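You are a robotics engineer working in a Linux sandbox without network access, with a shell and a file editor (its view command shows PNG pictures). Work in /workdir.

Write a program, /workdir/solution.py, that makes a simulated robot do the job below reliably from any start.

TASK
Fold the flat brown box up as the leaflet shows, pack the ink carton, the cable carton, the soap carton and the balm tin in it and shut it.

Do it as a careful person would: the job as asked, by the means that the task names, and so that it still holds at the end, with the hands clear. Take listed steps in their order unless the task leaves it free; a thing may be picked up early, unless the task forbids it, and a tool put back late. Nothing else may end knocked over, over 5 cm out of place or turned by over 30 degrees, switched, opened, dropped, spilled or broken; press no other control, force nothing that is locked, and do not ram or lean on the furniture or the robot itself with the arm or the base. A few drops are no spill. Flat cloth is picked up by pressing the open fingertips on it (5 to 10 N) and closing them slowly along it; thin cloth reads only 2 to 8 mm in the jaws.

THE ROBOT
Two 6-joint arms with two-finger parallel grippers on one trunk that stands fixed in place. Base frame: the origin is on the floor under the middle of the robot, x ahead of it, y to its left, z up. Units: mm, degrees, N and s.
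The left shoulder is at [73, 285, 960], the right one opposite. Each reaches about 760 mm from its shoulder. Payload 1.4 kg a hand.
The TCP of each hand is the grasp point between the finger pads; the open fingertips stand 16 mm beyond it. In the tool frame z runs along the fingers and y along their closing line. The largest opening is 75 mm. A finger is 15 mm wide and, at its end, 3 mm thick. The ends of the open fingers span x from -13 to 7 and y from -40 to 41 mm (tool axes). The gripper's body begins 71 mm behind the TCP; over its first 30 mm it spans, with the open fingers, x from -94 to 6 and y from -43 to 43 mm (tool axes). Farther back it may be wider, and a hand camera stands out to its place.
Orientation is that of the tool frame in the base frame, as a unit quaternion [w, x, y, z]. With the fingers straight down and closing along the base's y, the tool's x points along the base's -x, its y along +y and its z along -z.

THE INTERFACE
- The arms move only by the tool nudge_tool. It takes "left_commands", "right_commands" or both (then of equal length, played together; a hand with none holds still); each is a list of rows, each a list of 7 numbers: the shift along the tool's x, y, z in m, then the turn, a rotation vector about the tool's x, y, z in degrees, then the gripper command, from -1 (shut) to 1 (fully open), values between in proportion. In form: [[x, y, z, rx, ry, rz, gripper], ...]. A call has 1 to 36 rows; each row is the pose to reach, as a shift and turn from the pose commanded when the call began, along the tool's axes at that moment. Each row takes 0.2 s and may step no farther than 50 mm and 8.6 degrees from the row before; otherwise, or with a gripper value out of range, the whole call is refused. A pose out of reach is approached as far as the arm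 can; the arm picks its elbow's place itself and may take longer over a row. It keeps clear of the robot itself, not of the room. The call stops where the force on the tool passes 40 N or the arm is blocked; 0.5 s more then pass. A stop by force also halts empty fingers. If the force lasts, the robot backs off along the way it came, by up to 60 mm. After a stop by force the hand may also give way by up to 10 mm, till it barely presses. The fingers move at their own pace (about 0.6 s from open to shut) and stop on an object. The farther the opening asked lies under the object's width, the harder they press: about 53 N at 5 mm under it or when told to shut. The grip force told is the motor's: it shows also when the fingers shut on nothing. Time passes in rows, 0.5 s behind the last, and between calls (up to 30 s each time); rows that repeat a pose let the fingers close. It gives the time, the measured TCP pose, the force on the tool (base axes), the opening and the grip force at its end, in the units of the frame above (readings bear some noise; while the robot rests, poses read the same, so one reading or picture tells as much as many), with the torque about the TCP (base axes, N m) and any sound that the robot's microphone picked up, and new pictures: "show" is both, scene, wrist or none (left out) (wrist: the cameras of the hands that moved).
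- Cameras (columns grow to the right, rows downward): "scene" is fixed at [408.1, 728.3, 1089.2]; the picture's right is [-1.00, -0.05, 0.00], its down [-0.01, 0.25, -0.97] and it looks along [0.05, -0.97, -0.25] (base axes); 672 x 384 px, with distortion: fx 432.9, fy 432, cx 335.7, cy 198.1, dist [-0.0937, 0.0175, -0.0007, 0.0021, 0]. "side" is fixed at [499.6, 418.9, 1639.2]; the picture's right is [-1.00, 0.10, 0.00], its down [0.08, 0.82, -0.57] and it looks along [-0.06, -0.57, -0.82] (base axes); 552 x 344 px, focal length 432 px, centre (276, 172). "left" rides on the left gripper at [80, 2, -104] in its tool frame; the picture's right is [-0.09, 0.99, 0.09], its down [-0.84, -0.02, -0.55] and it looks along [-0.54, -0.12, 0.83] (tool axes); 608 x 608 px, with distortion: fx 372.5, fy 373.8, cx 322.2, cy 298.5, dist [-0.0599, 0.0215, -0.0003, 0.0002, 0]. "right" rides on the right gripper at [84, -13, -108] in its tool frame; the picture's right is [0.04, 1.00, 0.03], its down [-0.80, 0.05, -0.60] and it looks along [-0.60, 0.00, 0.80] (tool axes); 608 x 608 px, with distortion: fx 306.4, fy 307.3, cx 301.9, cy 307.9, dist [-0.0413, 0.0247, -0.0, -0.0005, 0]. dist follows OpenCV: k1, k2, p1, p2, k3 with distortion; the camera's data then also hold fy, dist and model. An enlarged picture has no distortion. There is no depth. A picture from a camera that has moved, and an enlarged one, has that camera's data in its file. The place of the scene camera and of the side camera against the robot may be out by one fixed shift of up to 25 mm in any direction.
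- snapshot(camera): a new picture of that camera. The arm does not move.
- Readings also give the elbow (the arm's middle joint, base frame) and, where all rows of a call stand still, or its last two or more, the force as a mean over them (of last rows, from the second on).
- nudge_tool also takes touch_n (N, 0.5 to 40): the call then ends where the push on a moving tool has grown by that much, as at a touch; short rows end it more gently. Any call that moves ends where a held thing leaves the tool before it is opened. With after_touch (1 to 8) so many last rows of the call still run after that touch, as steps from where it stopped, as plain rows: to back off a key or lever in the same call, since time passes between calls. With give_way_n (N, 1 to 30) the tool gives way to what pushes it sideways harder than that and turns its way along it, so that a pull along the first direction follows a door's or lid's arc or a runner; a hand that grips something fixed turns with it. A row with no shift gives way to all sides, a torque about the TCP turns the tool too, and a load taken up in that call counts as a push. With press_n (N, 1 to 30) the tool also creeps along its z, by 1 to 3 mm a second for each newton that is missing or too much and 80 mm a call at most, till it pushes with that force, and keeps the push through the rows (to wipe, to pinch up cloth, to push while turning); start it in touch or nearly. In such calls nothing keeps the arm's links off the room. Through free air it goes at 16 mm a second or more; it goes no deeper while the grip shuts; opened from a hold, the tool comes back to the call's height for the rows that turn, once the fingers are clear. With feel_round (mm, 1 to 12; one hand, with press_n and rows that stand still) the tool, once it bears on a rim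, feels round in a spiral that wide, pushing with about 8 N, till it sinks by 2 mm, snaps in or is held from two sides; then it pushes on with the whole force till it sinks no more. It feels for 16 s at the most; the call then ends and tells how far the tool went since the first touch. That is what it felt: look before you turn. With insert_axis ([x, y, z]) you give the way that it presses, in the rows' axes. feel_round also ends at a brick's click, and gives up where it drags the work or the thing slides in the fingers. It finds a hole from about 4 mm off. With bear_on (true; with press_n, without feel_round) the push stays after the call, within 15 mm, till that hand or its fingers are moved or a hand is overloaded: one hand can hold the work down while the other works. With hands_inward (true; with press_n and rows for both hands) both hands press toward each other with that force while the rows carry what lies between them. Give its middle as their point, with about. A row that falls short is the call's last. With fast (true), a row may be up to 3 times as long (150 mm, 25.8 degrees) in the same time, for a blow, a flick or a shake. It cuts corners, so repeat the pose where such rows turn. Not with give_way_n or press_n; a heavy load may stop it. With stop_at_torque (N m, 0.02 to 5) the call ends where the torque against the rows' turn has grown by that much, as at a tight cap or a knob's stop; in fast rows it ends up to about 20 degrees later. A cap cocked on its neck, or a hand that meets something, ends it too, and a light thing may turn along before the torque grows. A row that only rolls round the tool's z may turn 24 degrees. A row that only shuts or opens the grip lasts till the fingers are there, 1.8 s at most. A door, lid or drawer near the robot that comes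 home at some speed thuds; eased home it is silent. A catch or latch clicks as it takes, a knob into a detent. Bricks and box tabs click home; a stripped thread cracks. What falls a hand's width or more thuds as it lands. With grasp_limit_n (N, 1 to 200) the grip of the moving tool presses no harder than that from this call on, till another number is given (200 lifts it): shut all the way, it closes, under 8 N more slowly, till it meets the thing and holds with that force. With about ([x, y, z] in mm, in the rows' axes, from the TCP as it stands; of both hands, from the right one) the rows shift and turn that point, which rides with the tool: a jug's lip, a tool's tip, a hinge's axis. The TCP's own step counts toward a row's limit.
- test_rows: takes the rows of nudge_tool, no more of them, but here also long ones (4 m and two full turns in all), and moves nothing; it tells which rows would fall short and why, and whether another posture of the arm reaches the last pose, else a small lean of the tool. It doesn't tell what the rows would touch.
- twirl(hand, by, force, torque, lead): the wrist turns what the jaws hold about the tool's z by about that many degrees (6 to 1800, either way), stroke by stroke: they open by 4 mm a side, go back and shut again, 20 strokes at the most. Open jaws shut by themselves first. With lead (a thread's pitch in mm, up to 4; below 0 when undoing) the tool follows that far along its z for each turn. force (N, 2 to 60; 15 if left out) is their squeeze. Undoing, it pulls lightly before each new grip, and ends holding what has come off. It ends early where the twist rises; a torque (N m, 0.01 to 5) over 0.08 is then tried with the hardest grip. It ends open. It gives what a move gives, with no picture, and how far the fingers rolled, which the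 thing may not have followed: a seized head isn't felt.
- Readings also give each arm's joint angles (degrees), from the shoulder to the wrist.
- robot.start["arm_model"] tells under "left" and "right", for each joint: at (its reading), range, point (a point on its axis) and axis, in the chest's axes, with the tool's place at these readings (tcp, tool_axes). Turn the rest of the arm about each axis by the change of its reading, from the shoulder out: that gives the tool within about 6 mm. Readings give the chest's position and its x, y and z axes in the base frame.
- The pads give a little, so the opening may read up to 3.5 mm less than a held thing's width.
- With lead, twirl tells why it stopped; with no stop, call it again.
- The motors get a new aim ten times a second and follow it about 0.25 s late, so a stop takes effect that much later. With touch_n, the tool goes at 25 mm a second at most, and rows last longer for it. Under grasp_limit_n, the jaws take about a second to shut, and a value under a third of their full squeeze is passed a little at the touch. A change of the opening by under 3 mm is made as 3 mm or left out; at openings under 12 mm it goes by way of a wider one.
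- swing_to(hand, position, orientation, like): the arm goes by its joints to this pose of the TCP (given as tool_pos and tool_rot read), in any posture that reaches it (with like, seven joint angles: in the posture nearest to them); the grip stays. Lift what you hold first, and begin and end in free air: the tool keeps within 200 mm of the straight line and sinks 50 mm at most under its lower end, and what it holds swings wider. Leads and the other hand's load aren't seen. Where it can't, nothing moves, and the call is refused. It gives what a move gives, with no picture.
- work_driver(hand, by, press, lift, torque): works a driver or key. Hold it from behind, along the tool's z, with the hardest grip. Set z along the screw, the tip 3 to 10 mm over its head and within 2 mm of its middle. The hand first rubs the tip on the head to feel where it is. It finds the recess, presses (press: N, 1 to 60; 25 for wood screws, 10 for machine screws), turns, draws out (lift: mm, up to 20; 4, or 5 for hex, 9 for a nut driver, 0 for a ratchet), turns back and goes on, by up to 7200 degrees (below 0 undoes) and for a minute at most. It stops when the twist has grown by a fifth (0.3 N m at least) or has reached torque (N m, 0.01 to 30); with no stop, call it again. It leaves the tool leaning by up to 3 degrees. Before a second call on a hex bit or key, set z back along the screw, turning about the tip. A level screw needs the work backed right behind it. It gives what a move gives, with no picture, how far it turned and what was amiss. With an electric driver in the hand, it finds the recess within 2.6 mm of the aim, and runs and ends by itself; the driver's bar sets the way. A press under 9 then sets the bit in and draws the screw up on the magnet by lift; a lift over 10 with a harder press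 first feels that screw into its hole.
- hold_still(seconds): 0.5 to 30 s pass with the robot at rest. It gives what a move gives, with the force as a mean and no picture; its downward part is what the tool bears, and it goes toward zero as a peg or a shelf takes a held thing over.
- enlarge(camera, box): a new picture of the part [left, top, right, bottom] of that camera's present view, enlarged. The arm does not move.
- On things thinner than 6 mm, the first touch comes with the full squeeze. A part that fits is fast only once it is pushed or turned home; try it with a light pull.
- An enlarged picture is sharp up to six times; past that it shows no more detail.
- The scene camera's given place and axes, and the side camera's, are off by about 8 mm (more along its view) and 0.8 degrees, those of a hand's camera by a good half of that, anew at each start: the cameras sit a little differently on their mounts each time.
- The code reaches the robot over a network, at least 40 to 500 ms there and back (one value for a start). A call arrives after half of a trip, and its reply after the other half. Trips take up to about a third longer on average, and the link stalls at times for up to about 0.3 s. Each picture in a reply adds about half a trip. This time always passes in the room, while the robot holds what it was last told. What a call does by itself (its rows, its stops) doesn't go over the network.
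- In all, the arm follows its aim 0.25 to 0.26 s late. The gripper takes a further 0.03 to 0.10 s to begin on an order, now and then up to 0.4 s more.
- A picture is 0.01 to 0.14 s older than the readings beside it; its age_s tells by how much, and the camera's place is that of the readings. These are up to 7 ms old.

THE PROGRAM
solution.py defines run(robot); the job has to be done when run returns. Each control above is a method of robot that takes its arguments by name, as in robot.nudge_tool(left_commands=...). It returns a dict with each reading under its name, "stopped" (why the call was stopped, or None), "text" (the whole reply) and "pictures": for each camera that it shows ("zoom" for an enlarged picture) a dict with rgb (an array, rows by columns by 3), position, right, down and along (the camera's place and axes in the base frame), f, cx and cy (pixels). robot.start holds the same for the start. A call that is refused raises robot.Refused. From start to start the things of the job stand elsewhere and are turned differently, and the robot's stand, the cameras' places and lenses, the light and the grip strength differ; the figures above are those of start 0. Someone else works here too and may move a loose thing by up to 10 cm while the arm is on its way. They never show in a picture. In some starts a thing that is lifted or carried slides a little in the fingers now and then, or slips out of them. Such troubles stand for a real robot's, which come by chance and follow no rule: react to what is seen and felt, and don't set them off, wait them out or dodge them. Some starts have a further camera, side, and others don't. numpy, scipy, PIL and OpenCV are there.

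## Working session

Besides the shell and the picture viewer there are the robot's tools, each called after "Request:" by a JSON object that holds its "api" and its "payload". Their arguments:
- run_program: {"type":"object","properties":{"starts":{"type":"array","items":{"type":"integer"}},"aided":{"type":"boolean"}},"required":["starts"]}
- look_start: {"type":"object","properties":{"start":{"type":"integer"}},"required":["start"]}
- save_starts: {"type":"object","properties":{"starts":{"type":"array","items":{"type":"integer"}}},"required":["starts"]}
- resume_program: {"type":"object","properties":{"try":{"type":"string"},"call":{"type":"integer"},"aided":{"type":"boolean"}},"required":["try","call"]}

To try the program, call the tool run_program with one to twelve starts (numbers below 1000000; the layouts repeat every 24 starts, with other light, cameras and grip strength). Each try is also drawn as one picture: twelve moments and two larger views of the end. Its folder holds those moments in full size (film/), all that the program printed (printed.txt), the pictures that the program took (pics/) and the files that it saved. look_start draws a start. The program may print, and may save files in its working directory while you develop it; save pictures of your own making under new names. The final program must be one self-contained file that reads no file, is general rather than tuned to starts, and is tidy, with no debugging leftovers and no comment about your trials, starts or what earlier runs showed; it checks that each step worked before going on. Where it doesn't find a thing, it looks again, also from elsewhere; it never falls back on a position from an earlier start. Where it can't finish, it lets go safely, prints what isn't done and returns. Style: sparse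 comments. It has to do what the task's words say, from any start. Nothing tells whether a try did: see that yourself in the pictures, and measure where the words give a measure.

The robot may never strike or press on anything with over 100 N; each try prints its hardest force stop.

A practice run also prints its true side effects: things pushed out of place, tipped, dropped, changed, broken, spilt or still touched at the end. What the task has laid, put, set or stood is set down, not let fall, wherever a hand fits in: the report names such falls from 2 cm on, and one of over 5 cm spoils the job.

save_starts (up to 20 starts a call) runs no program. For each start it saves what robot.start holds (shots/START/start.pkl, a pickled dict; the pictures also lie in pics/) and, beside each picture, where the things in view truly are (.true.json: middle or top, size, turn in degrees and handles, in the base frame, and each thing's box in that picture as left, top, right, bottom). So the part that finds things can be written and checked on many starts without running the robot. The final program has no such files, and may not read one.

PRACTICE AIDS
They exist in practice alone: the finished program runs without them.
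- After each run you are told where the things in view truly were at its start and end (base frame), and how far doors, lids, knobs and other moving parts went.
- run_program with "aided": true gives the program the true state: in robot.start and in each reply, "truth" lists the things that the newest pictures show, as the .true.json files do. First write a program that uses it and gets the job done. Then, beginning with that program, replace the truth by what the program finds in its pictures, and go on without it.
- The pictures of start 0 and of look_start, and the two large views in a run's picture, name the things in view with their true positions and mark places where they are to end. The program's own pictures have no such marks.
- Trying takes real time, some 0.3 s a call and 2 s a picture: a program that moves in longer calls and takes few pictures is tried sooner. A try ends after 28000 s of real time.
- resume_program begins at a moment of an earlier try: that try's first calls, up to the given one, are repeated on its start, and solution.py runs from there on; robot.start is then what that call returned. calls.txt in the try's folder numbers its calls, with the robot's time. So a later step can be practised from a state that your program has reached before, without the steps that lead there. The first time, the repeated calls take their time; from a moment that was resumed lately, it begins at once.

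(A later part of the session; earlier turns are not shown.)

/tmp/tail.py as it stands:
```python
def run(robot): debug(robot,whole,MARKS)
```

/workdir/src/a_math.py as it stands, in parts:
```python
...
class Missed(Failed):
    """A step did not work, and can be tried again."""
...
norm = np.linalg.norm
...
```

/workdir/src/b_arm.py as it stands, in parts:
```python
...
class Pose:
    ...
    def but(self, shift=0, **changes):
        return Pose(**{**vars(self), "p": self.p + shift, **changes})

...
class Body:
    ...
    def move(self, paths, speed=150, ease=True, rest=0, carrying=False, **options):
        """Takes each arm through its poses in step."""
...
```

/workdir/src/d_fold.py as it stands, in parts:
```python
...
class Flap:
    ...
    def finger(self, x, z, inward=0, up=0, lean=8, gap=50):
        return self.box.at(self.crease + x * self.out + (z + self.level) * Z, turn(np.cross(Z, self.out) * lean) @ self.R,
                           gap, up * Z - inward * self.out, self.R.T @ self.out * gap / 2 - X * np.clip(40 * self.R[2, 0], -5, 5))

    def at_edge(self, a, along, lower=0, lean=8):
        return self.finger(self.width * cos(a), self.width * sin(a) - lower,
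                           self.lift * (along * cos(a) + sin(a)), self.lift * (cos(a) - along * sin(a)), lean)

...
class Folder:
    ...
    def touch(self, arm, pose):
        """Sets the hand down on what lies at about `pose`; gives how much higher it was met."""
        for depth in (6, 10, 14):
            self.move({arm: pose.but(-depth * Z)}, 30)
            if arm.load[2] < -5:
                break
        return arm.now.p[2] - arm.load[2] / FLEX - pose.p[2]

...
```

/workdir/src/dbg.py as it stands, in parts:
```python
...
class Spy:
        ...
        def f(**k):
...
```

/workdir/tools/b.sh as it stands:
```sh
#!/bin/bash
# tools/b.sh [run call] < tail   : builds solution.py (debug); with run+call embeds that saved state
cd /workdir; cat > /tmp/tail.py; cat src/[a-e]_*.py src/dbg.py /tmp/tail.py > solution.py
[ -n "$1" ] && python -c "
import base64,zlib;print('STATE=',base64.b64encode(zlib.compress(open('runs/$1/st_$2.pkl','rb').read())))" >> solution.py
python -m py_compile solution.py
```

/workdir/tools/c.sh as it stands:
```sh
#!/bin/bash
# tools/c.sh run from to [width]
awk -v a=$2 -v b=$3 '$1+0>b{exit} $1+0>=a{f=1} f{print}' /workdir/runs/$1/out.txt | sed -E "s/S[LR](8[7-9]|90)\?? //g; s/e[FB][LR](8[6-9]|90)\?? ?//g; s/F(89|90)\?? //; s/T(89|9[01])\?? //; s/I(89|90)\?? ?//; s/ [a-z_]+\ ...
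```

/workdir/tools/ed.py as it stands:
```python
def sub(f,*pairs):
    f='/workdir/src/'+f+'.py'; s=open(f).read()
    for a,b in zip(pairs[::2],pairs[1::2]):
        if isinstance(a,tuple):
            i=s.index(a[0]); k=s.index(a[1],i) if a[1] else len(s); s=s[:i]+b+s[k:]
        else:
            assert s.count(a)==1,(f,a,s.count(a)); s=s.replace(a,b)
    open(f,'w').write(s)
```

```bash
cd /workdir; cat > /tmp/e.py <<'E'
import sys; sys.path.insert(0,'/workdir/tools')
from ed import sub
sub('d_fold',
('        flap.level = max(-4, self.touch','        self.move({arm: [flap.at_edge(28, 0)'),'''        flap.level = max(-4, self.touch(arm, flap.finger(width + 8, 0)))
        braced = holder.goal.but(push=holder.goal.push + 1.8 * flap.lift * self.box.R @ flap.out)
        for down, along in ((9, 3.6), (12, 4), (15, 4.4)):
            self.move({arm: [flap.finger(width + 7, 0, 0, -6), flap.finger(width, 0, 4, -7), flap.finger(width, 0, 5, -down),
                             flap.finger(width, 0, along * flap.lift, -down)], holder: braced}, 40)
            self.move({arm: [flap.at_edge(a, along) for a in (10, 20, 35)]}, 60, rest=5)
            if norm(arm.astray) < 25:
                break
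            self.move({arm: [flap.finger(width + 9, 25), flap.finger(width + 9, 8)]}, 60)
        else:
            raise Missed("the finger slipped off the card's edge")
''')
E
python /tmp/e.py && tools/b.sh < tools/full.txt; tools/c.sh 061_start2 240 262 130
```

```text
241 shift L -330,38,33 d -1,1,0 f 0,0,1 g73 | 350,-2,746,-91,0 B43
243 shift L -329,27,3 d 0,-4,-2 f 1,-1,5 g64 | 350,-2,746,-91,0 B43
244 grip L -330,27,2 d 0,-4,-3 f 1,-2,8 g44 | 350,-2,746,-91,0 B43
245 carry L -92,11,69 d -54,4,-1 f 0,-25,100 g15 | 350,-2,746,-91,0 B43 L8
## > 245 carry stopped in row 13 (left hand): the held thing left the tool; the commanded pose is now the measured one
246 shift L -92,11,70 d -1,0,0 f 0,0,0 g64 | 350,-2,746,-91,0 B43 L8
247 shift L -92,11,100 d -1,0,0 f 0,-1,2 g64 | 350,-2,746,-91,0 B43 L8
248 rise L -92,10,153 d -1,-1,0 f 0,0,1 g64 | 350,-2,746,-91,0 B43 L8
249 anchor L -93,10,153 d -2,-1,0 f 0,0,1 g64 | 350,-2,746,-91,0 B43 L8
250 anchor R 335,-59,182 d 0,0,0 f 0,0,1 g40 | 350,-2,746,-91,0 B43 L8
251 travel L -305,-48,204 d 0,-1,2 f 0,-1,-3 g0 R 295,-30,203 d 0,-1,0 f 0,1,1 g0 | 350,-2,746,-91,0 
254 travel L -289,65,183 d -1,2,0 f 0,0,0 g0 R 271,82,183 d 0,2,0 f 0,0,-1 g0 | 350,-2,746,-91,0 L8
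## 256 655s search(cable carton) | 350,-2,746,-91,0 B43? L8
## 256 655s shift(cable carton) | 350,-2,746,-91,0 B43? L8
## good cable carton 364,156,747 err 2,2,0,0 tilt 0  inbox -163,23,7
257 travel L -189,-43,152 d 0,0,-1 f -1,0,1 g0 R 191,-32,151 d 0,0,-2 f 1,0,1 g0 | 350,-2,746,-91,0 
## 259 660s locate() | 350,-2,746,-91,0 B43? L8?
## box 338,-7,747,-92 err [1.1 1.5 0.  0.2] sup 0.85 eFL97/90
260 travel L -170,-2,154 d 0,0,1 f 0,2,-6 g73 R 335,-60,184 d 0,-1,1 f 0,0,-5 g40 | 350,-2,746,-91,0 B43 L8
261 reach L -171,-3,79 d -1,0,0 f 0,-1,3 g73 | 350,-2,746,-91,0 B43 L8
```

Request:
{"api": "run_program", "payload": {"starts": [10,11,12,13,14,15,16,17,18,19], "aided": true}}

```text
start 10: the program ran to its end; ended at 887 s after 370 calls; force stops 0; side effects: none; picture: runs/062_start10/film.png
truly, at the start (base frame, mm): flat brown box middle [459.0, 74.0, 741.0], turned -117.0 degrees; ink carton middle [656.0, 254.0, 749.0], turned -121.0 degrees; flat brown box inside top [460.0, 73.0, 743.0], turned -117.0 degrees; cable carton middle [348.0, 398.0, 748.0], turned 151.0 degrees; soap carton middle [620.0, -167.0, 751.0], turned 19.0 degrees; balm tin middle [339.0, -127.0, 749.0], turned 2.0 degrees; flat brown box right front ear middle [321.0, 8.0, 741.0], turned to -0.0 degrees (shut 90.0, open 0.0); flat brown box inner wall middle [327.0, 141.0, 741.0], turned to 0.0 degrees (shut 90.0, open 0.0); flat brown box wall top middle [352.0, 129.0, 741.0], turned to 0.0 degrees (shut 90.0, open 0.0); flat brown box left front ear middle [432.0, 224.0, 741.0], turned to 0.0 degrees (shut 90.0, open 0.0); flat brown box front wall middle [377.0, 116.0, 741.0], turned to 0.0 degrees (shut 90.0, open 0.0); flat brown box right side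 middle [404.0, -34.0, 741.0], turned to -0.0 degrees (shut 90.0, open 0.0); flat brown box left side middle [514.0, 183.0, 741.0], turned to -0.0 degrees (shut 90.0, open 0.0); flat brown box right back ear middle [485.0, -75.0, 741.0], turned to 0.0 degrees (shut 90.0, open 0.0); flat brown box back wall middle [541.0, 33.0, 741.0], turned to 0.0 degrees (shut 90.0, open 0.0); flat brown box left back ear middle [595.0, 141.0, 741.0], turned to 0.0 degrees (shut 90.0, open 0.0)
truly, at the end (base frame, mm): flat brown box middle [398.0, 7.0, 741.0], turned -86.0 degrees; ink carton middle [656.0, 254.0, 749.0], turned -121.0 degrees; flat brown box inside top [400.0, 7.0, 743.0], turned -86.0 degrees; cable carton middle [348.0, 398.0, 748.0], turned 151.0 degrees; soap carton middle [500.0, -196.0, 750.0], turned 89.0 degrees; balm tin middle [409.0, 323.0, 749.0], turned 58.0 degrees; flat brown box left side middle [392.0, 103.0, 767.0], turned to 88.6 degrees (shut 90.0, open 0.0); flat brown box right front ear middle [339.0, -65.0, 767.0], turned to 89.6 degrees (shut 90.0, open 0.0); flat brown box right side middle [404.0, -90.0, 767.0], turned to 88.7 degrees (shut 90.0, open 0.0); flat brown box left front ear middle [331.0, 70.0, 767.0], turned to 89.6 degrees (shut 90.0, open 0.0); flat brown box left back ear middle [459.0, 80.0, 767.0], turned to 87.1 degrees (shut 90.0, open 0.0); flat brown box wall top middle [335.0, 3.0, 792.0], turned to 76.7 degrees (shut 90.0, open 0.0); flat brown box right back ear middle [468.0, -58.0, 767.0], turned to 85.0 degrees (shut 90.0, open 0.0); flat brown box front wall middle [332.0, 2.0, 767.0], turned to 89.6 degrees (shut 90.0, open 0.0); flat brown box inner wall middle [339.0, 3.0, 768.0], turned to 102.2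 degrees (shut 90.0, open 0.0); flat brown box left lid wing middle [572.0, 128.0, 741.0], turned to 0.2 degrees (shut 90.0, open 0.0)
truly, parts that move: flat brown box right front ear turns from 90 (shut) to 0 (open) degrees: -0 at the start, -71.4 to 146.7 on the way, 89.6 at the end; flat brown box inner wall turns from 90 (shut) to 0 (open) degrees: 0 at the start, 0 to 108.4 on the way, 102.2 at the end; flat brown box wall top turns from 90 (shut) to 0 (open) degrees: 0 at the start, 0 to 98.3 on the way, 76.7 at the end; flat brown box left front ear turns from 90 (shut) to 0 (open) degrees: 0 at the start, -68.4 to 150.4 on the way, 89.6 at the end; flat brown box front wall turns from 90 (shut) to 0 (open) degrees: 0 at the start, 0 to 90.6 on the way, 89.6 at the end; flat brown box right side turns from 90 (shut) to 0 (open) degrees: -0 at the start, -0 to 158.8 on the way, 88.7 at the end; flat brown box left side turns from 90 (shut) to 0 (open) degrees: -0 at the start, -0 to 157.9 on the way, 88.6 at the end; flat brown box right back ear turns from 90 (shut) to 0 (open) degrees: 0 at the start, -71.3 to 145.1 on the way, 85 at the end
Stopped: left hand out of reach. Not done: folding the tray, raising the back wall, packing, shutting the lid.

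start 11: the program ran to its end; ended at 671 s after 267 calls; force stops 0; side effects: none; picture: runs/062_start11/film.png
truly, at the start (base frame, mm): flat brown box middle [447.0, -52.0, 746.0], turned -109.0 degrees; ink carton middle [650.0, 166.0, 753.0], turned -5.0 degrees; flat brown box inside top [449.0, -52.0, 747.0], turned -109.0 degrees; cable carton middle [443.0, -250.0, 753.0], turned 72.0 degrees; soap carton middle [575.0, -287.0, 753.0], turned 77.0 degrees; balm tin middle [412.0, 201.0, 754.0], turned -92.0 degrees; flat brown box right front ear middle [320.0, -136.0, 746.0], turned to -0.0 degrees (shut 90.0, open 0.0); flat brown box right side middle [407.0, -167.0, 746.0], turned to -0.0 degrees (shut 90.0, open 0.0); flat brown box right back ear middle [493.0, -197.0, 746.0], turned to -0.0 degrees (shut 90.0, open 0.0); flat brown box front wall middle [361.0, -21.0, 746.0], turned to -0.1 degrees (shut 90.0, open 0.0); flat brown box wall top middle [334.0, -12.0, 746.0], turned to 0.0 degrees (shut 90.0, open 0.0); flat brown box inner wall middle [308.0, -3.0, 746.0], turned to 0.0 degrees (shut 90.0, open 0.0); flat brown box back wall middle [534.0, -82.0, 746.0], turned to -0.1 degrees (shut 90.0, open 0.0); flat brown box right lid wing middle [582.0, -216.0, 746.0], turned to 0.0 degrees (shut 90.0, open 0.0); flat brown box lid middle [616.0, -111.0, 746.0], turned to 0.1 degrees (shut 90.0, open 0.0); flat brown box left front ear middle [401.0, 94.0, 746.0], turned to -0.0 degrees (shut 90.0, open 0.0)
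truly, at the end (base frame, mm): flat brown box middle [342.0, -4.0, 746.0], turned -90.0 degrees; ink carton middle [727.0, 148.0, 753.0], turned -3.0 degrees; flat brown box inside top [344.0, -4.0, 747.0], turned -90.0 degrees; cable carton middle [350.0, -43.0, 756.0], turned 89.0 degrees; soap carton middle [575.0, -287.0, 753.0], turned 77.0 degrees; balm tin middle [412.0, 201.0, 754.0], turned -92.0 degrees; flat brown box right side middle [342.0, -101.0, 771.0], turned to 89.4 degrees (shut 90.0, open 0.0); flat brown box left side middle [343.0, 92.0, 771.0], turned to 89.4 degrees (shut 90.0, open 0.0); flat brown box right front ear middle [278.0, -72.0, 771.0], turned to 89.6 degrees (shut 90.0, open 0.0); flat brown box left front ear middle [279.0, 63.0, 771.0], turned to 89.6 degrees (shut 90.0, open 0.0); flat brown box right lid wing middle [486.0, -116.0, 829.0], turned to 1.5 degrees (shut 90.0, open 0.0); flat brown box left lid wing middle [488.0, 105.0, 829.0], turned to 0.2 degrees (shut 90.0, open 0.0); flat brown box right back ear middle [406.0, -73.0, 771.0], turned to 88.5 degrees (shut 90.0, open 0.0); flat brown box left back ear middle [408.0, 64.0, 771.0], turned to 86.0 degrees (shut 90.0, open 0.0); flat brown box wall top middle [279.0, -4.0, 796.0], turned to 90.3 degrees (shut 90.0, open 0.0); flat brown box inner wall middle [282.0, -4.0, 771.0], turned to 88.9 degrees (shut 90.0, open 0.0)
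truly, parts that move: flat brown box right front ear turns from 90 (shut) to 0 (open) degrees: -0 at the start, -71.4 to 150.6 on the way, 89.6 at the end; flat brown box right side turns from 90 (shut) to 0 (open) degrees: -0 at the start, -0 to 158.8 on the way, 89.4 at the end; flat brown box right back ear turns from 90 (shut) to 0 (open) degrees: -0 at the start, -71.3 to 152.2 on the way, 88.5 at the end; flat brown box front wall turns from 90 (shut) to 0 (open) degrees: -0.1 at the start, -0.1 to 90.5 on the way, 89.4 at the end; flat brown box wall top turns from 90 (shut) to 0 (open) degrees: 0 at the start, 0 to 97.5 on the way, 90.3 at the end; flat brown box inner wall turns from 90 (shut) to 0 (open) degrees: 0 at the start, 0 to 109 on the way, 88.9 at the end; flat brown box back wall turns from 90 (shut) to 0 (open) degrees: -0.1 at the start, -1 to 43.4 on the way, 41.9 at the end; flat brown box right lid wing turns from 90 (shut) to 0 (open) degrees: 0 at the start, 0 to 7 on the way, 1.5 at the end
Stopped: the ink carton was not found. Not done: packing, shutting the lid.

start 12: the program ran to its end; ended at 982 s after 413 calls; force stops 0; side effects: none; picture: runs/062_start12/film.png
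truly, at the start (base frame, mm): flat brown box middle [376.0, -98.0, 749.0], turned -75.0 degrees; ink carton middle [371.0, 131.0, 757.0], turned -107.0 degrees; flat brown box inside top [378.0, -97.0, 751.0], turned -75.0 degrees; cable carton middle [563.0, 121.0, 757.0], turned -118.0 degrees; soap carton middle [462.0, -346.0, 756.0], turned 163.0 degrees; balm tin middle [247.0, -316.0, 756.0], turned -102.0 degrees; flat brown box right front ear middle [319.0, -239.0, 749.0], turned to -0.0 degrees (shut 90.0, open 0.0); flat brown box right side middle [408.0, -215.0, 749.0], turned to 0.0 degrees (shut 90.0, open 0.0); flat brown box right back ear middle [496.0, -191.0, 749.0], turned to 0.0 degrees (shut 90.0, open 0.0); flat brown box front wall middle [288.0, -122.0, 749.0], turned to -0.0 degrees (shut 90.0, open 0.0); flat brown box wall top middle [260.0, -129.0, 749.0], turned to -0.0 degrees (shut 90.0, open 0.0); flat brown box inner wall middle [234.0, -137.0, 749.0], turned to -0.0 degrees (shut 90.0, open 0.0); flat brown box back wall middle [465.0, -74.0, 749.0], turned to -0.0 degrees (shut 90.0, open 0.0); flat brown box right lid wing middle [580.0, -157.0, 749.0], turned to 0.0 degrees (shut 90.0, open 0.0); wheel tyre middle [561.0, 561.0, 760.0], turned -78.0 degrees; flat brown box lid middle [548.0, -51.0, 749.0], turned to -0.0 degrees (shut 90.0, open 0.0)
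truly, at the end (base frame, mm): flat brown box middle [383.0, -3.0, 749.0], turned -90.0 degrees; ink carton middle [392.0, -38.0, 760.0], turned -91.0 degrees; flat brown box inside top [385.0, -3.0, 751.0], turned -90.0 degrees; cable carton middle [394.0, 37.0, 760.0], turned -90.0 degrees; soap carton middle [392.0, -42.0, 779.0], turned 90.0 degrees; balm tin middle [389.0, 32.0, 778.0], turned -7.0 degrees; flat brown box left lid wing middle [386.0, 106.0, 805.0], turned to -18.8 degrees (shut 90.0, open 0.0); flat brown box left side middle [384.0, 93.0, 774.0], turned to 89.1 degrees (shut 90.0, open 0.0); flat brown box right side middle [382.0, -100.0, 774.0], turned to 90.1 degrees (shut 90.0, open 0.0); flat brown box right lid wing middle [385.0, -95.0, 781.0], turned to 90.0 degrees (shut 90.0, open 0.0); flat brown box left front ear middle [320.0, 65.0, 775.0], turned to 89.6 degrees (shut 90.0, open 0.0); flat brown box right front ear middle [319.0, -70.0, 774.0], turned to 89.6 degrees (shut 90.0, open 0.0); flat brown box left back ear middle [447.0, 65.0, 775.0], turned to 89.6 degrees (shut 90.0, open 0.0); flat brown box right back ear middle [446.0, -72.0, 774.0], turned to 89.6 degrees (shut 90.0, open 0.0); flat brown box wall top middle [320.0, -3.0, 799.0], turned to 89.1 degrees (shut 90.0, open 0.0); hub cover middle [604.0, 251.0, 760.0], turned 100.0 degrees
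truly, parts that move: flat brown box right front ear turns from 90 (shut) to 0 (open) degrees: -0 at the start, -70 to 147.7 on the way, 89.6 at the end; flat brown box right side turns from 90 (shut) to 0 (open) degrees: 0 at the start, 0 to 158.4 on the way, 90.1 at the end; flat brown box right back ear turns from 90 (shut) to 0 (open) degrees: 0 at the start, -70 to 152.9 on the way, 89.6 at the end; flat brown box front wall turns from 90 (shut) to 0 (open) degrees: -0 at the start, -0 to 90.5 on the way, 89.4 at the end; flat brown box wall top turns from 90 (shut) to 0 (open) degrees: -0 at the start, -0 to 98.2 on the way, 89.1 at the end; flat brown box inner wall turns from 90 (shut) to 0 (open) degrees: -0 at the start, -0 to 106.4 on the way, 90.1 at the end; flat brown box back wall turns from 90 (shut) to 0 (open) degrees: -0 at the start, -0.9 to 90.5 on the way, 89.8 at the end; flat brown box right lid wing turns from 90 (shut) to 0 (open) degrees: 0 at the start, 0 to 172 on the way, 90 at the end

start 13: the program ran to its end; ended at 311 s after 221 calls; force stops 0; side effects: none; picture: runs/062_start13/film.png
truly, at the start (base frame, mm): flat brown box middle [456.0, -62.0, 745.0], turned -116.0 degrees; ink carton middle [322.0, 160.0, 752.0], turned 77.0 degrees; flat brown box inside top [458.0, -62.0, 746.0], turned -116.0 degrees; cable carton middle [583.0, 139.0, 752.0], turned -25.0 degrees; soap carton middle [495.0, -277.0, 753.0], turned -93.0 degrees; balm tin middle [405.0, -294.0, 752.0], turned -54.0 degrees; flat brown box right side middle [402.0, -171.0, 745.0], turned to 0.0 degrees (shut 90.0, open 0.0); flat brown box right front ear middle [319.0, -130.0, 745.0], turned to -0.0 degrees (shut 90.0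, open 0.0); flat brown box right back ear middle [484.0, -211.0, 745.0], turned to 0.0 degrees (shut 90.0, open 0.0); flat brown box front wall middle [374.0, -21.0, 745.0], turned to -0.0 degrees (shut 90.0, open 0.0); flat brown box inner wall middle [323.0, 4.0, 745.0], turned to -0.0 degrees (shut 90.0, open 0.0); flat brown box wall top middle [348.0, -9.0, 745.0], turned to -0.0 degrees (shut 90.0, open 0.0); flat brown box back wall middle [538.0, -102.0, 745.0], turned to -0.0 degrees (shut 90.0, open 0.0); flat brown box left front ear middle [427.0, 88.0, 745.0], turned to -0.0 degrees (shut 90.0, open 0.0); flat brown box right lid wing middle [570.0, -241.0, 745.0], turned to 0.0 degrees (shut 90.0, open 0.0); flat brown box lid middle [616.0, -140.0, 745.0], turned to -0.0 degrees (shut 90.0, open 0.0)
truly, at the end (base frame, mm): flat brown box middle [456.0, -62.0, 745.0], turned -116.0 degrees; ink carton middle [391.0, 221.0, 752.0], turned 92.0 degrees; flat brown box inside top [458.0, -62.0, 746.0], turned -116.0 degrees; cable carton middle [583.0, 139.0, 752.0], turned -25.0 degrees; soap carton middle [495.0, -277.0, 753.0], turned -93.0 degrees; balm tin middle [405.0, -294.0, 752.0], turned -54.0 degrees; flat brown box right side middle [402.0, -171.0, 745.0], turned to 0.0 degrees (shut 90.0, open 0.0); flat brown box right front ear middle [319.0, -130.0, 745.0], turned to -0.0 degrees (shut 90.0, open 0.0); flat brown box right back ear middle [484.0, -211.0, 745.0], turned to 0.0 degrees (shut 90.0, open 0.0); hub cover middle [552.0, 266.0, 756.0], turned 132.0 degrees; flat brown box left front ear middle [427.0, 88.0, 745.0], turned to -0.0 degrees (shut 90.0, open 0.0); flat brown box right lid wing middle [570.0, -241.0, 745.0],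 turned to 0.0 degrees (shut 90.0, open 0.0); flat brown box front wall middle [374.0, -21.0, 745.0], turned to -0.0 degrees (shut 90.0, open 0.0); flat brown box inner wall middle [323.0, 4.0, 745.0], turned to -0.0 degrees (shut 90.0, open 0.0); flat brown box wall top middle [348.0, -9.0, 745.0], turned to -0.0 degrees (shut 90.0, open 0.0); flat brown box back wall middle [538.0, -102.0, 745.0], turned to -0.0 degrees (shut 90.0, open 0.0)
truly, parts that move: flat brown box right side turns from 90 (shut) to 0 (open) degrees: 0 at the start, 0 to 0 on the way, 0 at the end; flat brown box right front ear turns from 90 (shut) to 0 (open) degrees: -0 at the start, -0 to -0 on the way, -0 at the end; flat brown box right back ear turns from 90 (shut) to 0 (open) degrees: 0 at the start, 0 to 0 on the way, 0 at the end; flat brown box front wall turns from 90 (shut) to 0 (open) degrees: -0 at the start, -0 to -0 on the way, -0 at the end; flat brown box inner wall turns from 90 (shut) to 0 (open) degrees: -0 at the start, -0 to -0 on the way, -0 at the end; flat brown box wall top turns from 90 (shut) to 0 (open) degrees: -0 at the start, -0 to -0 on the way, -0 at the end; flat brown box back wall turns from 90 (shut) to 0 (open) degrees: -0 at the start, -0 to -0 on the way, -0 at the end; flat brown box left front ear turns from 90 (shut) to 0 (open) degrees: -0 at the start, -0 to -0 on the way, -0 at the end
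Stopped: the goods could not be cleared away from the box. Not done: laying the flat box out, folding the tray, raising the back wall, packing, shutting the lid.

start 14: the program ran to its end; ended at 157 s after 86 calls; force stops 0; side effects: none; picture: runs/062_start14/film.png
truly, at the start (base frame, mm): flat brown box middle [374.0, 135.0, 735.0], turned -90.0 degrees; ink carton middle [638.0, 364.0, 742.0], turned -4.0 degrees; flat brown box inside top [376.0, 135.0, 737.0], turned -90.0 degrees; cable carton middle [405.0, 354.0, 742.0], turned 104.0 degrees; soap carton middle [527.0, -69.0, 744.0], turned -110.0 degrees; balm tin middle [405.0, -89.0, 743.0], turned -1.0 degrees; flat brown box left side middle [375.0, 256.0, 735.0], turned to 0.0 degrees (shut 90.0, open 0.0); flat brown box left front ear middle [282.0, 256.0, 735.0], turned to -0.0 degrees (shut 90.0, open 0.0); flat brown box left back ear middle [466.0, 256.0, 735.0], turned to 0.0 degrees (shut 90.0, open 0.0); hub cover middle [503.0, 448.0, 746.0], turned 146.0 degrees; flat brown box front wall middle [283.0, 135.0, 735.0], turned to -0.0 degrees (shut 90.0, open 0.0); flat brown box back wall middle [466.0, 135.0, 735.0], turned to -0.0 degrees (shut 90.0, open 0.0); flat brown box left lid wing middle [556.0, 245.0, 735.0], turned to 0.0 degrees (shut 90.0, open 0.0); flat brown box wall top middle [254.0, 135.0, 735.0], turned to -0.0 degrees (shut 90.0, open 0.0); flat brown box inner wall middle [226.0, 135.0, 735.0], turned to -0.0 degrees (shut 90.0, open 0.0); flat brown box lid middle [553.0, 134.0, 735.0], turned to -0.0 degrees (shut 90.0, open 0.0)
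truly, at the end (base frame, mm): flat brown box middle [409.0, 24.0, 736.0], turned -92.0 degrees; ink carton middle [638.0, 364.0, 742.0], turned -4.0 degrees; flat brown box inside top [410.0, 24.0, 737.0], turned -92.0 degrees; cable carton middle [405.0, 354.0, 742.0], turned 104.0 degrees; soap carton middle [508.0, 338.0, 744.0], turned -90.0 degrees; balm tin middle [390.0, 458.0, 743.0], turned 46.0 degrees; flat brown box left front ear middle [320.0, 149.0, 736.0], turned to 0.0 degrees (shut 90.0, open 0.0); flat brown box right front ear middle [312.0, -94.0, 736.0], turned to 0.0 degrees (shut 90.0, open 0.0); flat brown box right side middle [405.0, -97.0, 736.0], turned to -0.0 degrees (shut 90.0, open 0.0); flat brown box left side middle [413.0, 146.0, 736.0], turned to -0.0 degrees (shut 90.0, open 0.0); flat brown box front wall middle [317.0, 27.0, 736.0], turned to 0.0 degrees (shut 90.0, open 0.0); flat brown box wall top middle [289.0, 28.0, 736.0], turned to 0.0 degrees (shut 90.0, open 0.0); flat brown box inner wall middle [261.0, 29.0, 736.0], turned to 0.0 degrees (shut 90.0, open 0.0); flat brown box right back ear middle [496.0, -100.0, 736.0], turned to 0.0 degrees (shut 90.0, open 0.0); flat brown box left back ear middle [504.0, 143.0, 736.0], turned to 0.1 degrees (shut 90.0, open 0.0); flat brown box back wall middle [500.0, 21.0, 736.0], turned to 0.0 degrees (shut 90.0, open 0.0)
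truly, parts that move: flat brown box left side turns from 90 (shut) to 0 (open) degrees: 0 at the start, 0 to 0 on the way, -0 at the end; flat brown box left front ear turns from 90 (shut) to 0 (open) degrees: -0 at the start, -0 to -0 on the way, 0 at the end; flat brown box left back ear turns from 90 (shut) to 0 (open) degrees: 0 at the start, 0 to 0.1 on the way, 0.1 at the end; flat brown box front wall turns from 90 (shut) to 0 (open) degrees: -0 at the start, -0 to -0 on the way, 0 at the end; flat brown box back wall turns from 90 (shut) to 0 (open) degrees: -0 at the start, -0 to -0 on the way, 0 at the end; flat brown box left lid wing turns from 90 (shut) to 0 (open) degrees: 0 at the start, 0 to 0 on the way, 0 at the end; flat brown box wall top turns from 90 (shut) to 0 (open) degrees: -0 at the start, -0 to -0 on the way, 0 at the end; flat brown box inner wall turns from 90 (shut) to 0 (open) degrees: -0 at the start, -0 to -0 on the way, 0 at the end
Stopped: left hand out of reach. Not done: laying the flat box out, folding the tray, raising the back wall, packing, shutting the lid.

start 15: the program ran to its end; ended at 903 s after 358 calls; force stops 0; side effects: none; picture: runs/062_start15/film.png
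truly, at the start (base frame, mm): flat brown box middle [429.0, 49.0, 738.0], turned -71.0 degrees; ink carton middle [334.0, 302.0, 745.0], turned -6.0 degrees; flat brown box inside top [431.0, 50.0, 739.0], turned -71.0 degrees; cable carton middle [343.0, -185.0, 744.0], turned 88.0 degrees; soap carton middle [412.0, 269.0, 745.0], turned 170.0 degrees; balm tin middle [543.0, -167.0, 746.0], turned -129.0 degrees; flat brown box right front ear middle [382.0, -96.0, 738.0], turned to -0.0 degrees (shut 90.0, open 0.0); flat brown box inner wall middle [289.0, 1.0, 738.0], turned to -0.0 degrees (shut 90.0, open 0.0); flat brown box wall top middle [316.0, 10.0, 738.0], turned to -0.0 degrees (shut 90.0, open 0.0); flat brown box front wall middle [343.0, 19.0, 738.0], turned to -0.0 degrees (shut 90.0, open 0.0); flat brown box left front ear middle [302.0, 134.0, 738.0], turned to -0.0 degrees (shut 90.0, open 0.0); flat brown box right side middle [469.0, -66.0, 738.0], turned to 0.0 degrees (shut 90.0, open 0.0); flat brown box left side middle [390.0, 164.0, 738.0], turned to 0.0 degrees (shut 90.0, open 0.0); flat brown box left back ear middle [476.0, 194.0, 738.0], turned to 0.0 degrees (shut 90.0, open 0.0); flat brown box right back ear middle [555.0, -36.0, 738.0], turned to 0.0 degrees (shut 90.0, open 0.0); flat brown box back wall middle [516.0, 79.0, 738.0], turned to -0.0 degrees (shut 90.0, open 0.0)
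truly, at the end (base frame, mm): flat brown box middle [376.0, 24.0, 738.0], turned -89.0 degrees; ink carton middle [381.0, 63.0, 748.0], turned -90.0 degrees; flat brown box inside top [377.0, 24.0, 739.0], turned -89.0 degrees; cable carton middle [387.0, -15.0, 747.0], turned 91.0 degrees; soap carton middle [383.0, 64.0, 765.0], turned 91.0 degrees; balm tin middle [389.0, -15.0, 765.0], turned -157.0 degrees; flat brown box left side middle [373.0, 120.0, 763.0], turned to 89.6 degrees (shut 90.0, open 0.0); flat brown box left lid wing middle [378.0, 117.0, 767.0], turned to 87.9 degrees (shut 90.0, open 0.0); flat brown box left front ear middle [311.0, 90.0, 763.0], turned to 89.6 degrees (shut 90.0, open 0.0); flat brown box right side middle [378.0, -73.0, 763.0], turned to 89.5 degrees (shut 90.0, open 0.0); flat brown box right lid wing middle [382.0, -67.0, 767.0], turned to 92.9 degrees (shut 90.0, open 0.0); flat brown box right front ear middle [314.0, -45.0, 763.0], turned to 89.6 degrees (shut 90.0, open 0.0); flat brown box left back ear middle [438.0, 94.0, 763.0], turned to 89.4 degrees (shut 90.0, open 0.0); hub cover middle [566.0, 348.0, 749.0], turned 123.0 degrees; flat brown box wall top middle [312.0, 22.0, 788.0], turned to 88.4 degrees (shut 90.0, open 0.0); flat brown box front wall middle [309.0, 22.0, 763.0], turned to 89.4 degrees (shut 90.0, open 0.0)
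truly, parts that move: flat brown box right front ear turns from 90 (shut) to 0 (open) degrees: -0 at the start, -70.6 to 148.1 on the way, 89.6 at the end; flat brown box inner wall turns from 90 (shut) to 0 (open) degrees: -0 at the start, -0 to 108 on the way, 90.7 at the end; flat brown box wall top turns from 90 (shut) to 0 (open) degrees: -0 at the start, -0 to 98.2 on the way, 88.4 at the end; flat brown box front wall turns from 90 (shut) to 0 (open) degrees: -0 at the start, -0 to 90.5 on the way, 89.4 at the end; flat brown box left front ear turns from 90 (shut) to 0 (open) degrees: -0 at the start, -70.9 to 151.8 on the way, 89.6 at the end; flat brown box right side turns from 90 (shut) to 0 (open) degrees: 0 at the start, 0 to 158.6 on the way, 89.5 at the end; flat brown box left side turns from 90 (shut) to 0 (open) degrees: 0 at the start, 0 to 158.7 on the way, 89.6 at the end; flat brown box left back ear turns from 90 (shut) to 0 (open) degrees: 0 at the start, -70.9 to 148.9 on the way, 89.4 at the end

start 16: the program ran to its end; ended at 930 s after 373 calls; force stops 0; side effects: none; picture: runs/062_start16/film.png
truly, at the start (base frame, mm): flat brown box middle [422.0, -74.0, 732.0], turned -57.0 degrees; ink carton middle [418.0, 176.0, 739.0], turned -123.0 degrees; flat brown box inside top [424.0, -73.0, 733.0], turned -57.0 degrees; cable carton middle [579.0, 131.0, 742.0], turned -77.0 degrees; soap carton middle [314.0, -301.0, 740.0], turned -18.0 degrees; balm tin middle [596.0, -280.0, 739.0], turned 155.0 degrees; flat brown box inner wall middle [299.0, -155.0, 732.0], turned to 0.0 degrees (shut 90.0, open 0.0); flat brown box right front ear middle [412.0, -227.0, 732.0], turned to -0.0 degrees (shut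 90.0, open 0.0); flat brown box wall top middle [322.0, -140.0, 732.0], turned to 0.0 degrees (shut 90.0, open 0.0); flat brown box front wall middle [346.0, -125.0, 732.0], turned to 0.0 degrees (shut 90.0, open 0.0); flat brown box right side middle [489.0, -176.0, 732.0], turned to -0.0 degrees (shut 90.0, open 0.0); flat brown box left front ear middle [278.0, -23.0, 732.0], turned to 0.0 degrees (shut 90.0, open 0.0); flat brown box left side middle [356.0, 27.0, 732.0], turned to 0.0 degrees (shut 90.0, open 0.0); flat brown box right back ear middle [565.0, -126.0, 732.0], turned to 0.0 degrees (shut 90.0, open 0.0); flat brown box back wall middle [499.0, -24.0, 732.0], turned to 0.0 degrees (shut 90.0, open 0.0); wheel tyre middle [581.0, 570.0, 742.0], turned -94.0 degrees
truly, at the end (base frame, mm): flat brown box middle [378.0, -10.0, 732.0], turned -88.0 degrees; ink carton middle [386.0, -46.0, 742.0], turned -87.0 degrees; flat brown box inside top [379.0, -10.0, 733.0], turned -88.0 degrees; cable carton middle [392.0, 30.0, 742.0], turned -88.0 degrees; soap carton middle [388.0, -51.0, 762.0], turned -88.0 degrees; balm tin middle [391.0, 26.0, 760.0], turned 153.0 degrees; flat brown box right side middle [381.0, -107.0, 757.0], turned to 89.5 degrees (shut 90.0, open 0.0); flat brown box right lid wing middle [385.0, -101.0, 762.0], turned to 93.1 degrees (shut 90.0, open 0.0); flat brown box right front ear middle [316.0, -80.0, 757.0], turned to 89.6 degrees (shut 90.0, open 0.0); flat brown box left side middle [375.0, 87.0, 757.0], turned to 89.5 degrees (shut 90.0, open 0.0); flat brown box left lid wing middle [379.0, 80.0, 762.0], turned to 97.0 degrees (shut 90.0, open 0.0); flat brown box left front ear middle [312.0, 55.0, 757.0], turned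 to 89.6 degrees (shut 90.0, open 0.0); flat brown box right back ear middle [443.0, -77.0, 757.0], turned to 89.4 degrees (shut 90.0, open 0.0); flat brown box wall top middle [314.0, -12.0, 782.0], turned to 88.4 degrees (shut 90.0, open 0.0); flat brown box left back ear middle [439.0, 60.0, 757.0], turned to 89.4 degrees (shut 90.0, open 0.0); flat brown box front wall middle [311.0, -12.0, 757.0], turned to 89.4 degrees (shut 90.0, open 0.0)
truly, parts that move: flat brown box inner wall turns from 90 (shut) to 0 (open) degrees: 0 at the start, 0 to 108 on the way, 90.8 at the end; flat brown box right front ear turns from 90 (shut) to 0 (open) degrees: -0 at the start, -69.2 to 149.2 on the way, 89.6 at the end; flat brown box wall top turns from 90 (shut) to 0 (open) degrees: 0 at the start, 0 to 98.2 on the way, 88.4 at the end; flat brown box front wall turns from 90 (shut) to 0 (open) degrees: 0 at the start, 0 to 90.5 on the way, 89.4 at the end; flat brown box right side turns from 90 (shut) to 0 (open) degrees: -0 at the start, -0 to 158.1 on the way, 89.5 at the end; flat brown box left front ear turns from 90 (shut) to 0 (open) degrees: 0 at the start, -68.8 to 151.3 on the way, 89.6 at the end; flat brown box left side turns from 90 (shut) to 0 (open) degrees: 0 at the start, 0 to 158 on the way, 89.5 at the end; flat brown box right back ear turns from 90 (shut) to 0 (open) degrees: 0 at the start, -69.1 to 149.3 on the way, 89.4 at the end

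start 17: the program ran to its end; ended at 755 s after 365 calls; force stops 0; side effects: none; picture: runs/062_start17/film.png
truly, at the start (base frame, mm): flat brown box middle [435.0, 22.0, 750.0], turned -70.0 degrees; ink carton middle [602.0, -121.0, 758.0], turned 66.0 degrees; flat brown box inside top [436.0, 23.0, 752.0], turned -70.0 degrees; cable carton middle [353.0, 266.0, 758.0], turned 174.0 degrees; soap carton middle [376.0, -192.0, 758.0], turned -109.0 degrees; balm tin middle [445.0, 296.0, 758.0], turned -83.0 degrees; flat brown box left front ear middle [307.0, 105.0, 750.0], turned to -0.0 degrees (shut 90.0, open 0.0); flat brown box inner wall middle [296.0, -28.0, 750.0], turned to -0.0 degrees (shut 90.0, open 0.0); flat brown box wall top middle [322.0, -19.0, 750.0], turned to -0.0 degrees (shut 90.0, open 0.0); flat brown box front wall middle [349.0, -9.0, 750.0], turned to -0.0 degrees (shut 90.0, open 0.0); flat brown box left side middle [393.0, 137.0, 750.0], turned to 0.0 degrees (shut 90.0, open 0.0); flat brown box right front ear middle [389.0, -123.0, 750.0], turned to -0.0 degrees (shut 90.0, open 0.0); flat brown box right side middle [476.0, -92.0, 750.0], turned to 0.0 degrees (shut 90.0, open 0.0); flat brown box left back ear middle [479.0, 168.0, 750.0], turned to 0.0 degrees (shut 90.0, open 0.0); flat brown box back wall middle [521.0, 54.0, 750.0], turned to -0.0 degrees (shut 90.0, open 0.0); flat brown box right back ear middle [562.0, -61.0, 750.0], turned to 0.0 degrees (shut 90.0, open 0.0)
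truly, at the end (base frame, mm): flat brown box middle [336.0, 20.0, 750.0], turned -91.0 degrees; ink carton middle [496.0, -205.0, 758.0], turned 90.0 degrees; flat brown box inside top [338.0, 20.0, 752.0], turned -91.0 degrees; cable carton middle [353.0, 266.0, 758.0], turned 174.0 degrees; soap carton middle [372.0, -204.0, 758.0], turned -90.0 degrees; balm tin middle [445.0, 296.0, 758.0], turned -83.0 degrees; flat brown box left side middle [338.0, 116.0, 776.0], turned to 89.3 degrees (shut 90.0, open 0.0); flat brown box left front ear middle [274.0, 89.0, 776.0], turned to 89.6 degrees (shut 90.0, open 0.0); flat brown box right side middle [333.0, -77.0, 776.0], turned to 89.4 degrees (shut 90.0, open 0.0); flat brown box left lid wing middle [484.0, 126.0, 833.0], turned to 0.1 degrees (shut 90.0, open 0.0); flat brown box left back ear middle [403.0, 87.0, 776.0], turned to 85.7 degrees (shut 90.0, open 0.0); flat brown box right front ear middle [271.0, -46.0, 776.0], turned to 89.6 degrees (shut 90.0, open 0.0); flat brown box wall top middle [272.0, 21.0, 801.0], turned to 88.7 degrees (shut 90.0, open 0.0); flat brown box right lid wing middle [478.0, -95.0, 834.0], turned to 1.5 degrees (shut 90.0, open 0.0); flat brown box front wall middle [269.0, 21.0, 776.0], turned to 89.4 degrees (shut 90.0, open 0.0); flat brown box inner wall middle [276.0, 21.0, 776.0], turned to 90.5 degrees (shut 90.0, open 0.0)
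truly, parts that move: flat brown box left front ear turns from 90 (shut) to 0 (open) degrees: -0 at the start, -70.5 to 147.4 on the way, 89.6 at the end; flat brown box inner wall turns from 90 (shut) to 0 (open) degrees: -0 at the start, -0 to 109.9 on the way, 90.5 at the end; flat brown box wall top turns from 90 (shut) to 0 (open) degrees: -0 at the start, -0 to 98.2 on the way, 88.7 at the end; flat brown box front wall turns from 90 (shut) to 0 (open) degrees: -0 at the start, -0 to 90.5 on the way, 89.4 at the end; flat brown box left side turns from 90 (shut) to 0 (open) degrees: 0 at the start, 0 to 158.5 on the way, 89.3 at the end; flat brown box right front ear turns from 90 (shut) to 0 (open) degrees: -0 at the start, -71.5 to 148.1 on the way, 89.6 at the end; flat brown box right side turns from 90 (shut) to 0 (open) degrees: 0 at the start, 0 to 158.8 on the way, 89.4 at the end; flat brown box left back ear turns from 90 (shut) to 0 (open) degrees: 0 at the start, -70.5 to 145.8 on the way, 85.7 at the end
Stopped: the cable carton could not be packed. Not done: packing, shutting the lid.

start 18: the program ran to its end; ended at 912 s after 359 calls; force stops 0; side effects: none; picture: runs/062_start18/film.png
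truly, at the start (base frame, mm): flat brown box middle [465.0, -18.0, 747.0], turned -85.0 degrees; ink carton middle [397.0, 234.0, 754.0], turned -39.0 degrees; flat brown box inside top [467.0, -18.0, 749.0], turned -85.0 degrees; cable carton middle [499.0, 197.0, 754.0], turned -115.0 degrees; soap carton middle [313.0, -240.0, 755.0], turned -1.0 degrees; balm tin middle [645.0, -195.0, 755.0], turned -61.0 degrees; flat brown box left front ear middle [363.0, 96.0, 747.0], turned to -0.0 degrees (shut 90.0, open 0.0); flat brown box right front ear middle [383.0, -146.0, 747.0], turned to -0.0 degrees (shut 90.0, open 0.0); flat brown box inner wall middle [317.0, -30.0, 747.0], turned to -0.0 degrees (shut 90.0, open 0.0); flat brown box wall top middle [345.0, -27.0, 747.0], turned to -0.0 degrees (shut 90.0, open 0.0); flat brown box front wall middle [374.0, -25.0, 747.0], turned to -0.0 degrees (shut 90.0, open 0.0); flat brown box left side middle [455.0, 103.0, 747.0], turned to 0.0 degrees (shut 90.0, open 0.0); flat brown box right side middle [475.0, -139.0, 747.0], turned to 0.0 degrees (shut 90.0, open 0.0); flat brown box left back ear middle [546.0, 111.0, 747.0], turned to 0.0 degrees (shut 90.0, open 0.0); flat brown box right back ear middle [566.0, -132.0, 747.0], turned to 0.0 degrees (shut 90.0, open 0.0); flat brown box back wall middle [557.0, -11.0, 747.0], turned to -0.0 degrees (shut 90.0, open 0.0)
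truly, at the end (base frame, mm): flat brown box middle [371.0, -10.0, 747.0], turned -89.0 degrees; ink carton middle [379.0, -44.0, 757.0], turned -89.0 degrees; flat brown box inside top [372.0, -9.0, 749.0], turned -89.0 degrees; cable carton middle [383.0, 32.0, 757.0], turned -89.0 degrees; soap carton middle [381.0, -48.0, 775.0], turned -92.0 degrees; balm tin middle [380.0, 27.0, 775.0], turned -76.0 degrees; flat brown box right side middle [373.0, -106.0, 772.0], turned to 89.5 degrees (shut 90.0, open 0.0); flat brown box right lid wing middle [376.0, -100.0, 776.0], turned to 92.9 degrees (shut 90.0, open 0.0); flat brown box right front ear middle [309.0, -79.0, 772.0], turned to 89.6 degrees (shut 90.0, open 0.0); flat brown box left side middle [368.0, 87.0, 772.0], turned to 89.5 degrees (shut 90.0, open 0.0); flat brown box left lid wing middle [371.0, 80.0, 776.0], turned to 97.0 degrees (shut 90.0, open 0.0); flat brown box left front ear middle [306.0, 56.0, 772.0], turned to 89.6 degrees (shut 90.0, open 0.0); flat brown box right back ear middle [436.0, -77.0, 772.0], turned to 89.6 degrees (shut 90.0, open 0.0); flat brown box wall top middle [307.0, -11.0, 797.0], turned to 88.1 degrees (shut 90.0, open 0.0); flat brown box left back ear middle [432.0, 61.0, 772.0], turned to 89.6 degrees (shut 90.0, open 0.0); flat brown box front wall middle [304.0, -11.0, 772.0], turned to 89.4 degrees (shut 90.0, open 0.0)
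truly, parts that move: flat brown box left front ear turns from 90 (shut) to 0 (open) degrees: -0 at the start, -69.1 to 150 on the way, 89.6 at the end; flat brown box right front ear turns from 90 (shut) to 0 (open) degrees: -0 at the start, -71.7 to 150.9 on the way, 89.6 at the end; flat brown box inner wall turns from 90 (shut) to 0 (open) degrees: -0 at the start, -0 to 107.2 on the way, 91 at the end; flat brown box wall top turns from 90 (shut) to 0 (open) degrees: -0 at the start, -0 to 98.2 on the way, 88.1 at the end; flat brown box front wall turns from 90 (shut) to 0 (open) degrees: -0 at the start, -0 to 90.5 on the way, 89.4 at the end; flat brown box left side turns from 90 (shut) to 0 (open) degrees: 0 at the start, 0 to 158.1 on the way, 89.5 at the end; flat brown box right side turns from 90 (shut) to 0 (open) degrees: 0 at the start, 0 to 158.9 on the way, 89.5 at the end; flat brown box left back ear turns from 90 (shut) to 0 (open) degrees: 0 at the start, -69.1 to 149.1 on the way, 89.6 at the end

start 19: the program ran to its end; ended at 924 s after 377 calls; force stops 0; side effects: none; picture: runs/062_start19/film.png
truly, at the start (base frame, mm): flat brown box middle [431.0, 29.0, 742.0], turned -87.0 degrees; ink carton middle [458.0, 304.0, 750.0], turned -101.0 degrees; flat brown box inside top [433.0, 30.0, 744.0], turned -87.0 degrees; cable carton middle [485.0, -168.0, 749.0], turned -94.0 degrees; soap carton middle [331.0, 285.0, 750.0], turned -9.0 degrees; balm tin middle [356.0, -170.0, 750.0], turned -111.0 degrees; flat brown box right front ear middle [345.0, -96.0, 742.0], turned to -0.0 degrees (shut 90.0, open 0.0); flat brown box left front ear middle [333.0, 146.0, 742.0], turned to -0.0 degrees (shut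 90.0, open 0.0); flat brown box inner wall middle [283.0, 22.0, 742.0], turned to -0.0 degrees (shut 90.0, open 0.0); flat brown box wall top middle [311.0, 24.0, 742.0], turned to -0.0 degrees (shut 90.0, open 0.0); flat brown box front wall middle [339.0, 25.0, 742.0], turned to -0.0 degrees (shut 90.0, open 0.0); flat brown box left side middle [425.0, 151.0, 742.0], turned to 0.0 degrees (shut 90.0, open 0.0); flat brown box right side middle [437.0, -92.0, 742.0], turned to 0.0 degrees (shut 90.0, open 0.0); flat brown box left back ear middle [516.0, 155.0, 742.0], turned to 0.0 degrees (shut 90.0, open 0.0); flat brown box right back ear middle [528.0, -87.0, 742.0], turned to 0.0 degrees (shut 90.0, open 0.0); flat brown box back wall middle [523.0, 34.0, 742.0], turned to -0.0 degrees (shut 90.0, open 0.0)
truly, at the end (base frame, mm): flat brown box middle [367.0, 15.0, 742.0], turned -88.0 degrees; ink carton middle [374.0, 56.0, 753.0], turned -89.0 degrees; flat brown box inside top [369.0, 15.0, 744.0], turned -88.0 degrees; cable carton middle [377.0, -27.0, 752.0], turned -89.0 degrees; soap carton middle [376.0, 58.0, 771.0], turned -90.0 degrees; balm tin middle [382.0, -23.0, 769.0], turned -153.0 degrees; flat brown box left side middle [365.0, 112.0, 768.0], turned to 89.4 degrees (shut 90.0, open 0.0); flat brown box left lid wing middle [369.0, 105.0, 773.0], turned to 96.6 degrees (shut 90.0, open 0.0); flat brown box left front ear middle [302.0, 81.0, 768.0], turned to 89.6 degrees (shut 90.0, open 0.0); flat brown box right side middle [370.0, -81.0, 768.0], turned to 89.4 degrees (shut 90.0, open 0.0); flat brown box right lid wing middle [374.0, -76.0, 773.0], turned to 92.7 degrees (shut 90.0, open 0.0); flat brown box right front ear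 middle [306.0, -54.0, 768.0], turned to 89.6 degrees (shut 90.0, open 0.0); flat brown box left back ear middle [429.0, 86.0, 768.0], turned to 89.4 degrees (shut 90.0, open 0.0); flat brown box wall top middle [304.0, 13.0, 793.0], turned to 87.9 degrees (shut 90.0, open 0.0); flat brown box lid flap middle [312.0, 14.0, 770.0], turned to 86.7 degrees (shut 90.0, open 0.0); flat brown box front wall middle [301.0, 13.0, 768.0], turned to 89.4 degrees (shut 90.0, open 0.0)
truly, parts that move: flat brown box right front ear turns from 90 (shut) to 0 (open) degrees: -0 at the start, -68.8 to 152 on the way, 89.6 at the end; flat brown box left front ear turns from 90 (shut) to 0 (open) degrees: -0 at the start, -71.3 to 151.5 on the way, 89.6 at the end; flat brown box inner wall turns from 90 (shut) to 0 (open) degrees: -0 at the start, -0 to 109.2 on the way, 91.3 at the end; flat brown box wall top turns from 90 (shut) to 0 (open) degrees: -0 at the start, -0 to 98.1 on the way, 87.9 at the end; flat brown box front wall turns from 90 (shut) to 0 (open) degrees: -0 at the start, -0 to 90.6 on the way, 89.4 at the end; flat brown box left side turns from 90 (shut) to 0 (open) degrees: 0 at the start, 0 to 158.8 on the way, 89.4 at the end; flat brown box right side turns from 90 (shut) to 0 (open) degrees: 0 at the start, 0 to 158 on the way, 89.4 at the end; flat brown box left back ear turns from 90 (shut) to 0 (open) degrees: 0 at the start, -71.3 to 149.9 on the way, 89.4 at the end
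```

```bash
cd /workdir; cat > tools/f.sh <<'E'
#!/bin/bash
# tools/f.sh prefix starts... : events
p=$1; shift; for s in "$@"; do echo "== $s"; grep -E '^## (>|EXC|MISS|PRINT|.* end )' /workdir/runs/${p}_start$s/out.txt | grep -v -E 'roll_front.*(left the tool|click)' | sed -E "s/S[LR](8[7-9]|90)\?? //g; s/e[FB][LR](8[6-9]|90)\?? //g; s/stopped in row [0-9]+ //; s/; the command.*//; s/the held thing //; s/row [0-9]+ \(//; s/Not done.*//" | cut -c4-${C:-130} | tail -${N:-9}; done
E
chmod +x tools/f.sh; tools/f.sh 062 10 11 12 13 14 15 16 17 18 19
```

```text
== 10
MISS 251 Missed('left hand out of reach')
> 285 lock_front/hop left hand OOR: row 8: the arm would meet the other arm; short by 7.0 mm and 1.0 degrees)
MISS 285 Missed('left hand out of reach')
> 328 lock_front/hop left hand OOR: row 8: the arm would meet the other arm; short by 8.0 mm and 1.0 degrees)
MISS 328 Missed('left hand out of reach')
> 363 lock_front/hop left hand OOR: row 8: the arm would meet the other arm; short by 6.0 mm and 0.0 degrees)
PRINT Stopped: left hand out of reach. 
MISS 363 None
370 887s end | 398,7,741,-86,0 eBR85 F90 T77 I102
== 11
PRINT Stopped: the ink carton was not found. 
MISS 263 None
267 671s end | 342,-4,746,-90,0 F89? T90 I89 B42? L8?
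== 12
> 221 lock_front/hop left hand OOR: row 8: the arm would meet the other arm; short by 6.0 mm and 1.0 degrees)
MISS 221 Missed('left hand out of reach')
> 243 lock_front/hop left hand OOR: row 8: the arm would meet the other arm; short by 14.0 mm and 2.0 degrees)
MISS 243 Missed('left hand out of reach')
413 982s end | 383,-3,749,-90,0 F89? T89 I90? B90? L90? fl90? wL-19 wR90
== 13
PRINT Stopped: the goods could not be cleared away from the box. 
MISS 217 None
221 311s end | 456,-62,745,-116,0 
== 14
> 85 look_from/travel left hand OOR: row 5: the arm would meet the other arm; short by 7.0 mm and 3.0 degrees)
PRINT Stopped: left hand out of reach. 
MISS 85 None
> 86 retreat/retreat right hand OOR: row 1: the arm would meet the other arm; short by 10.0 mm and 7.0 degrees)
86 157s end | 409,24,736,-92,0 
== 15
358 902s end | 376,24,738,-89,0 F89 T88 I91? B88? L94? fl86? wL88 wR93
== 16
373 930s end | 378,-10,732,-88,0 F89 T88 I91? B88? L93? fl86? wL97 wR93
== 17
PRINT Stopped: the cable carton could not be packed. 
MISS 361 None
365 755s end | 336,20,750,-91,0 F89 T89 I90 B42? L8?
== 18
359 912s end | 371,-10,747,-89,0 F89 T88 I91? B90? L92? fl88? wL97 wR93
== 19
377 924s end | 367,15,742,-88,0 F89 T88 I91? B88? L93? fl87 wL97 wR93
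```

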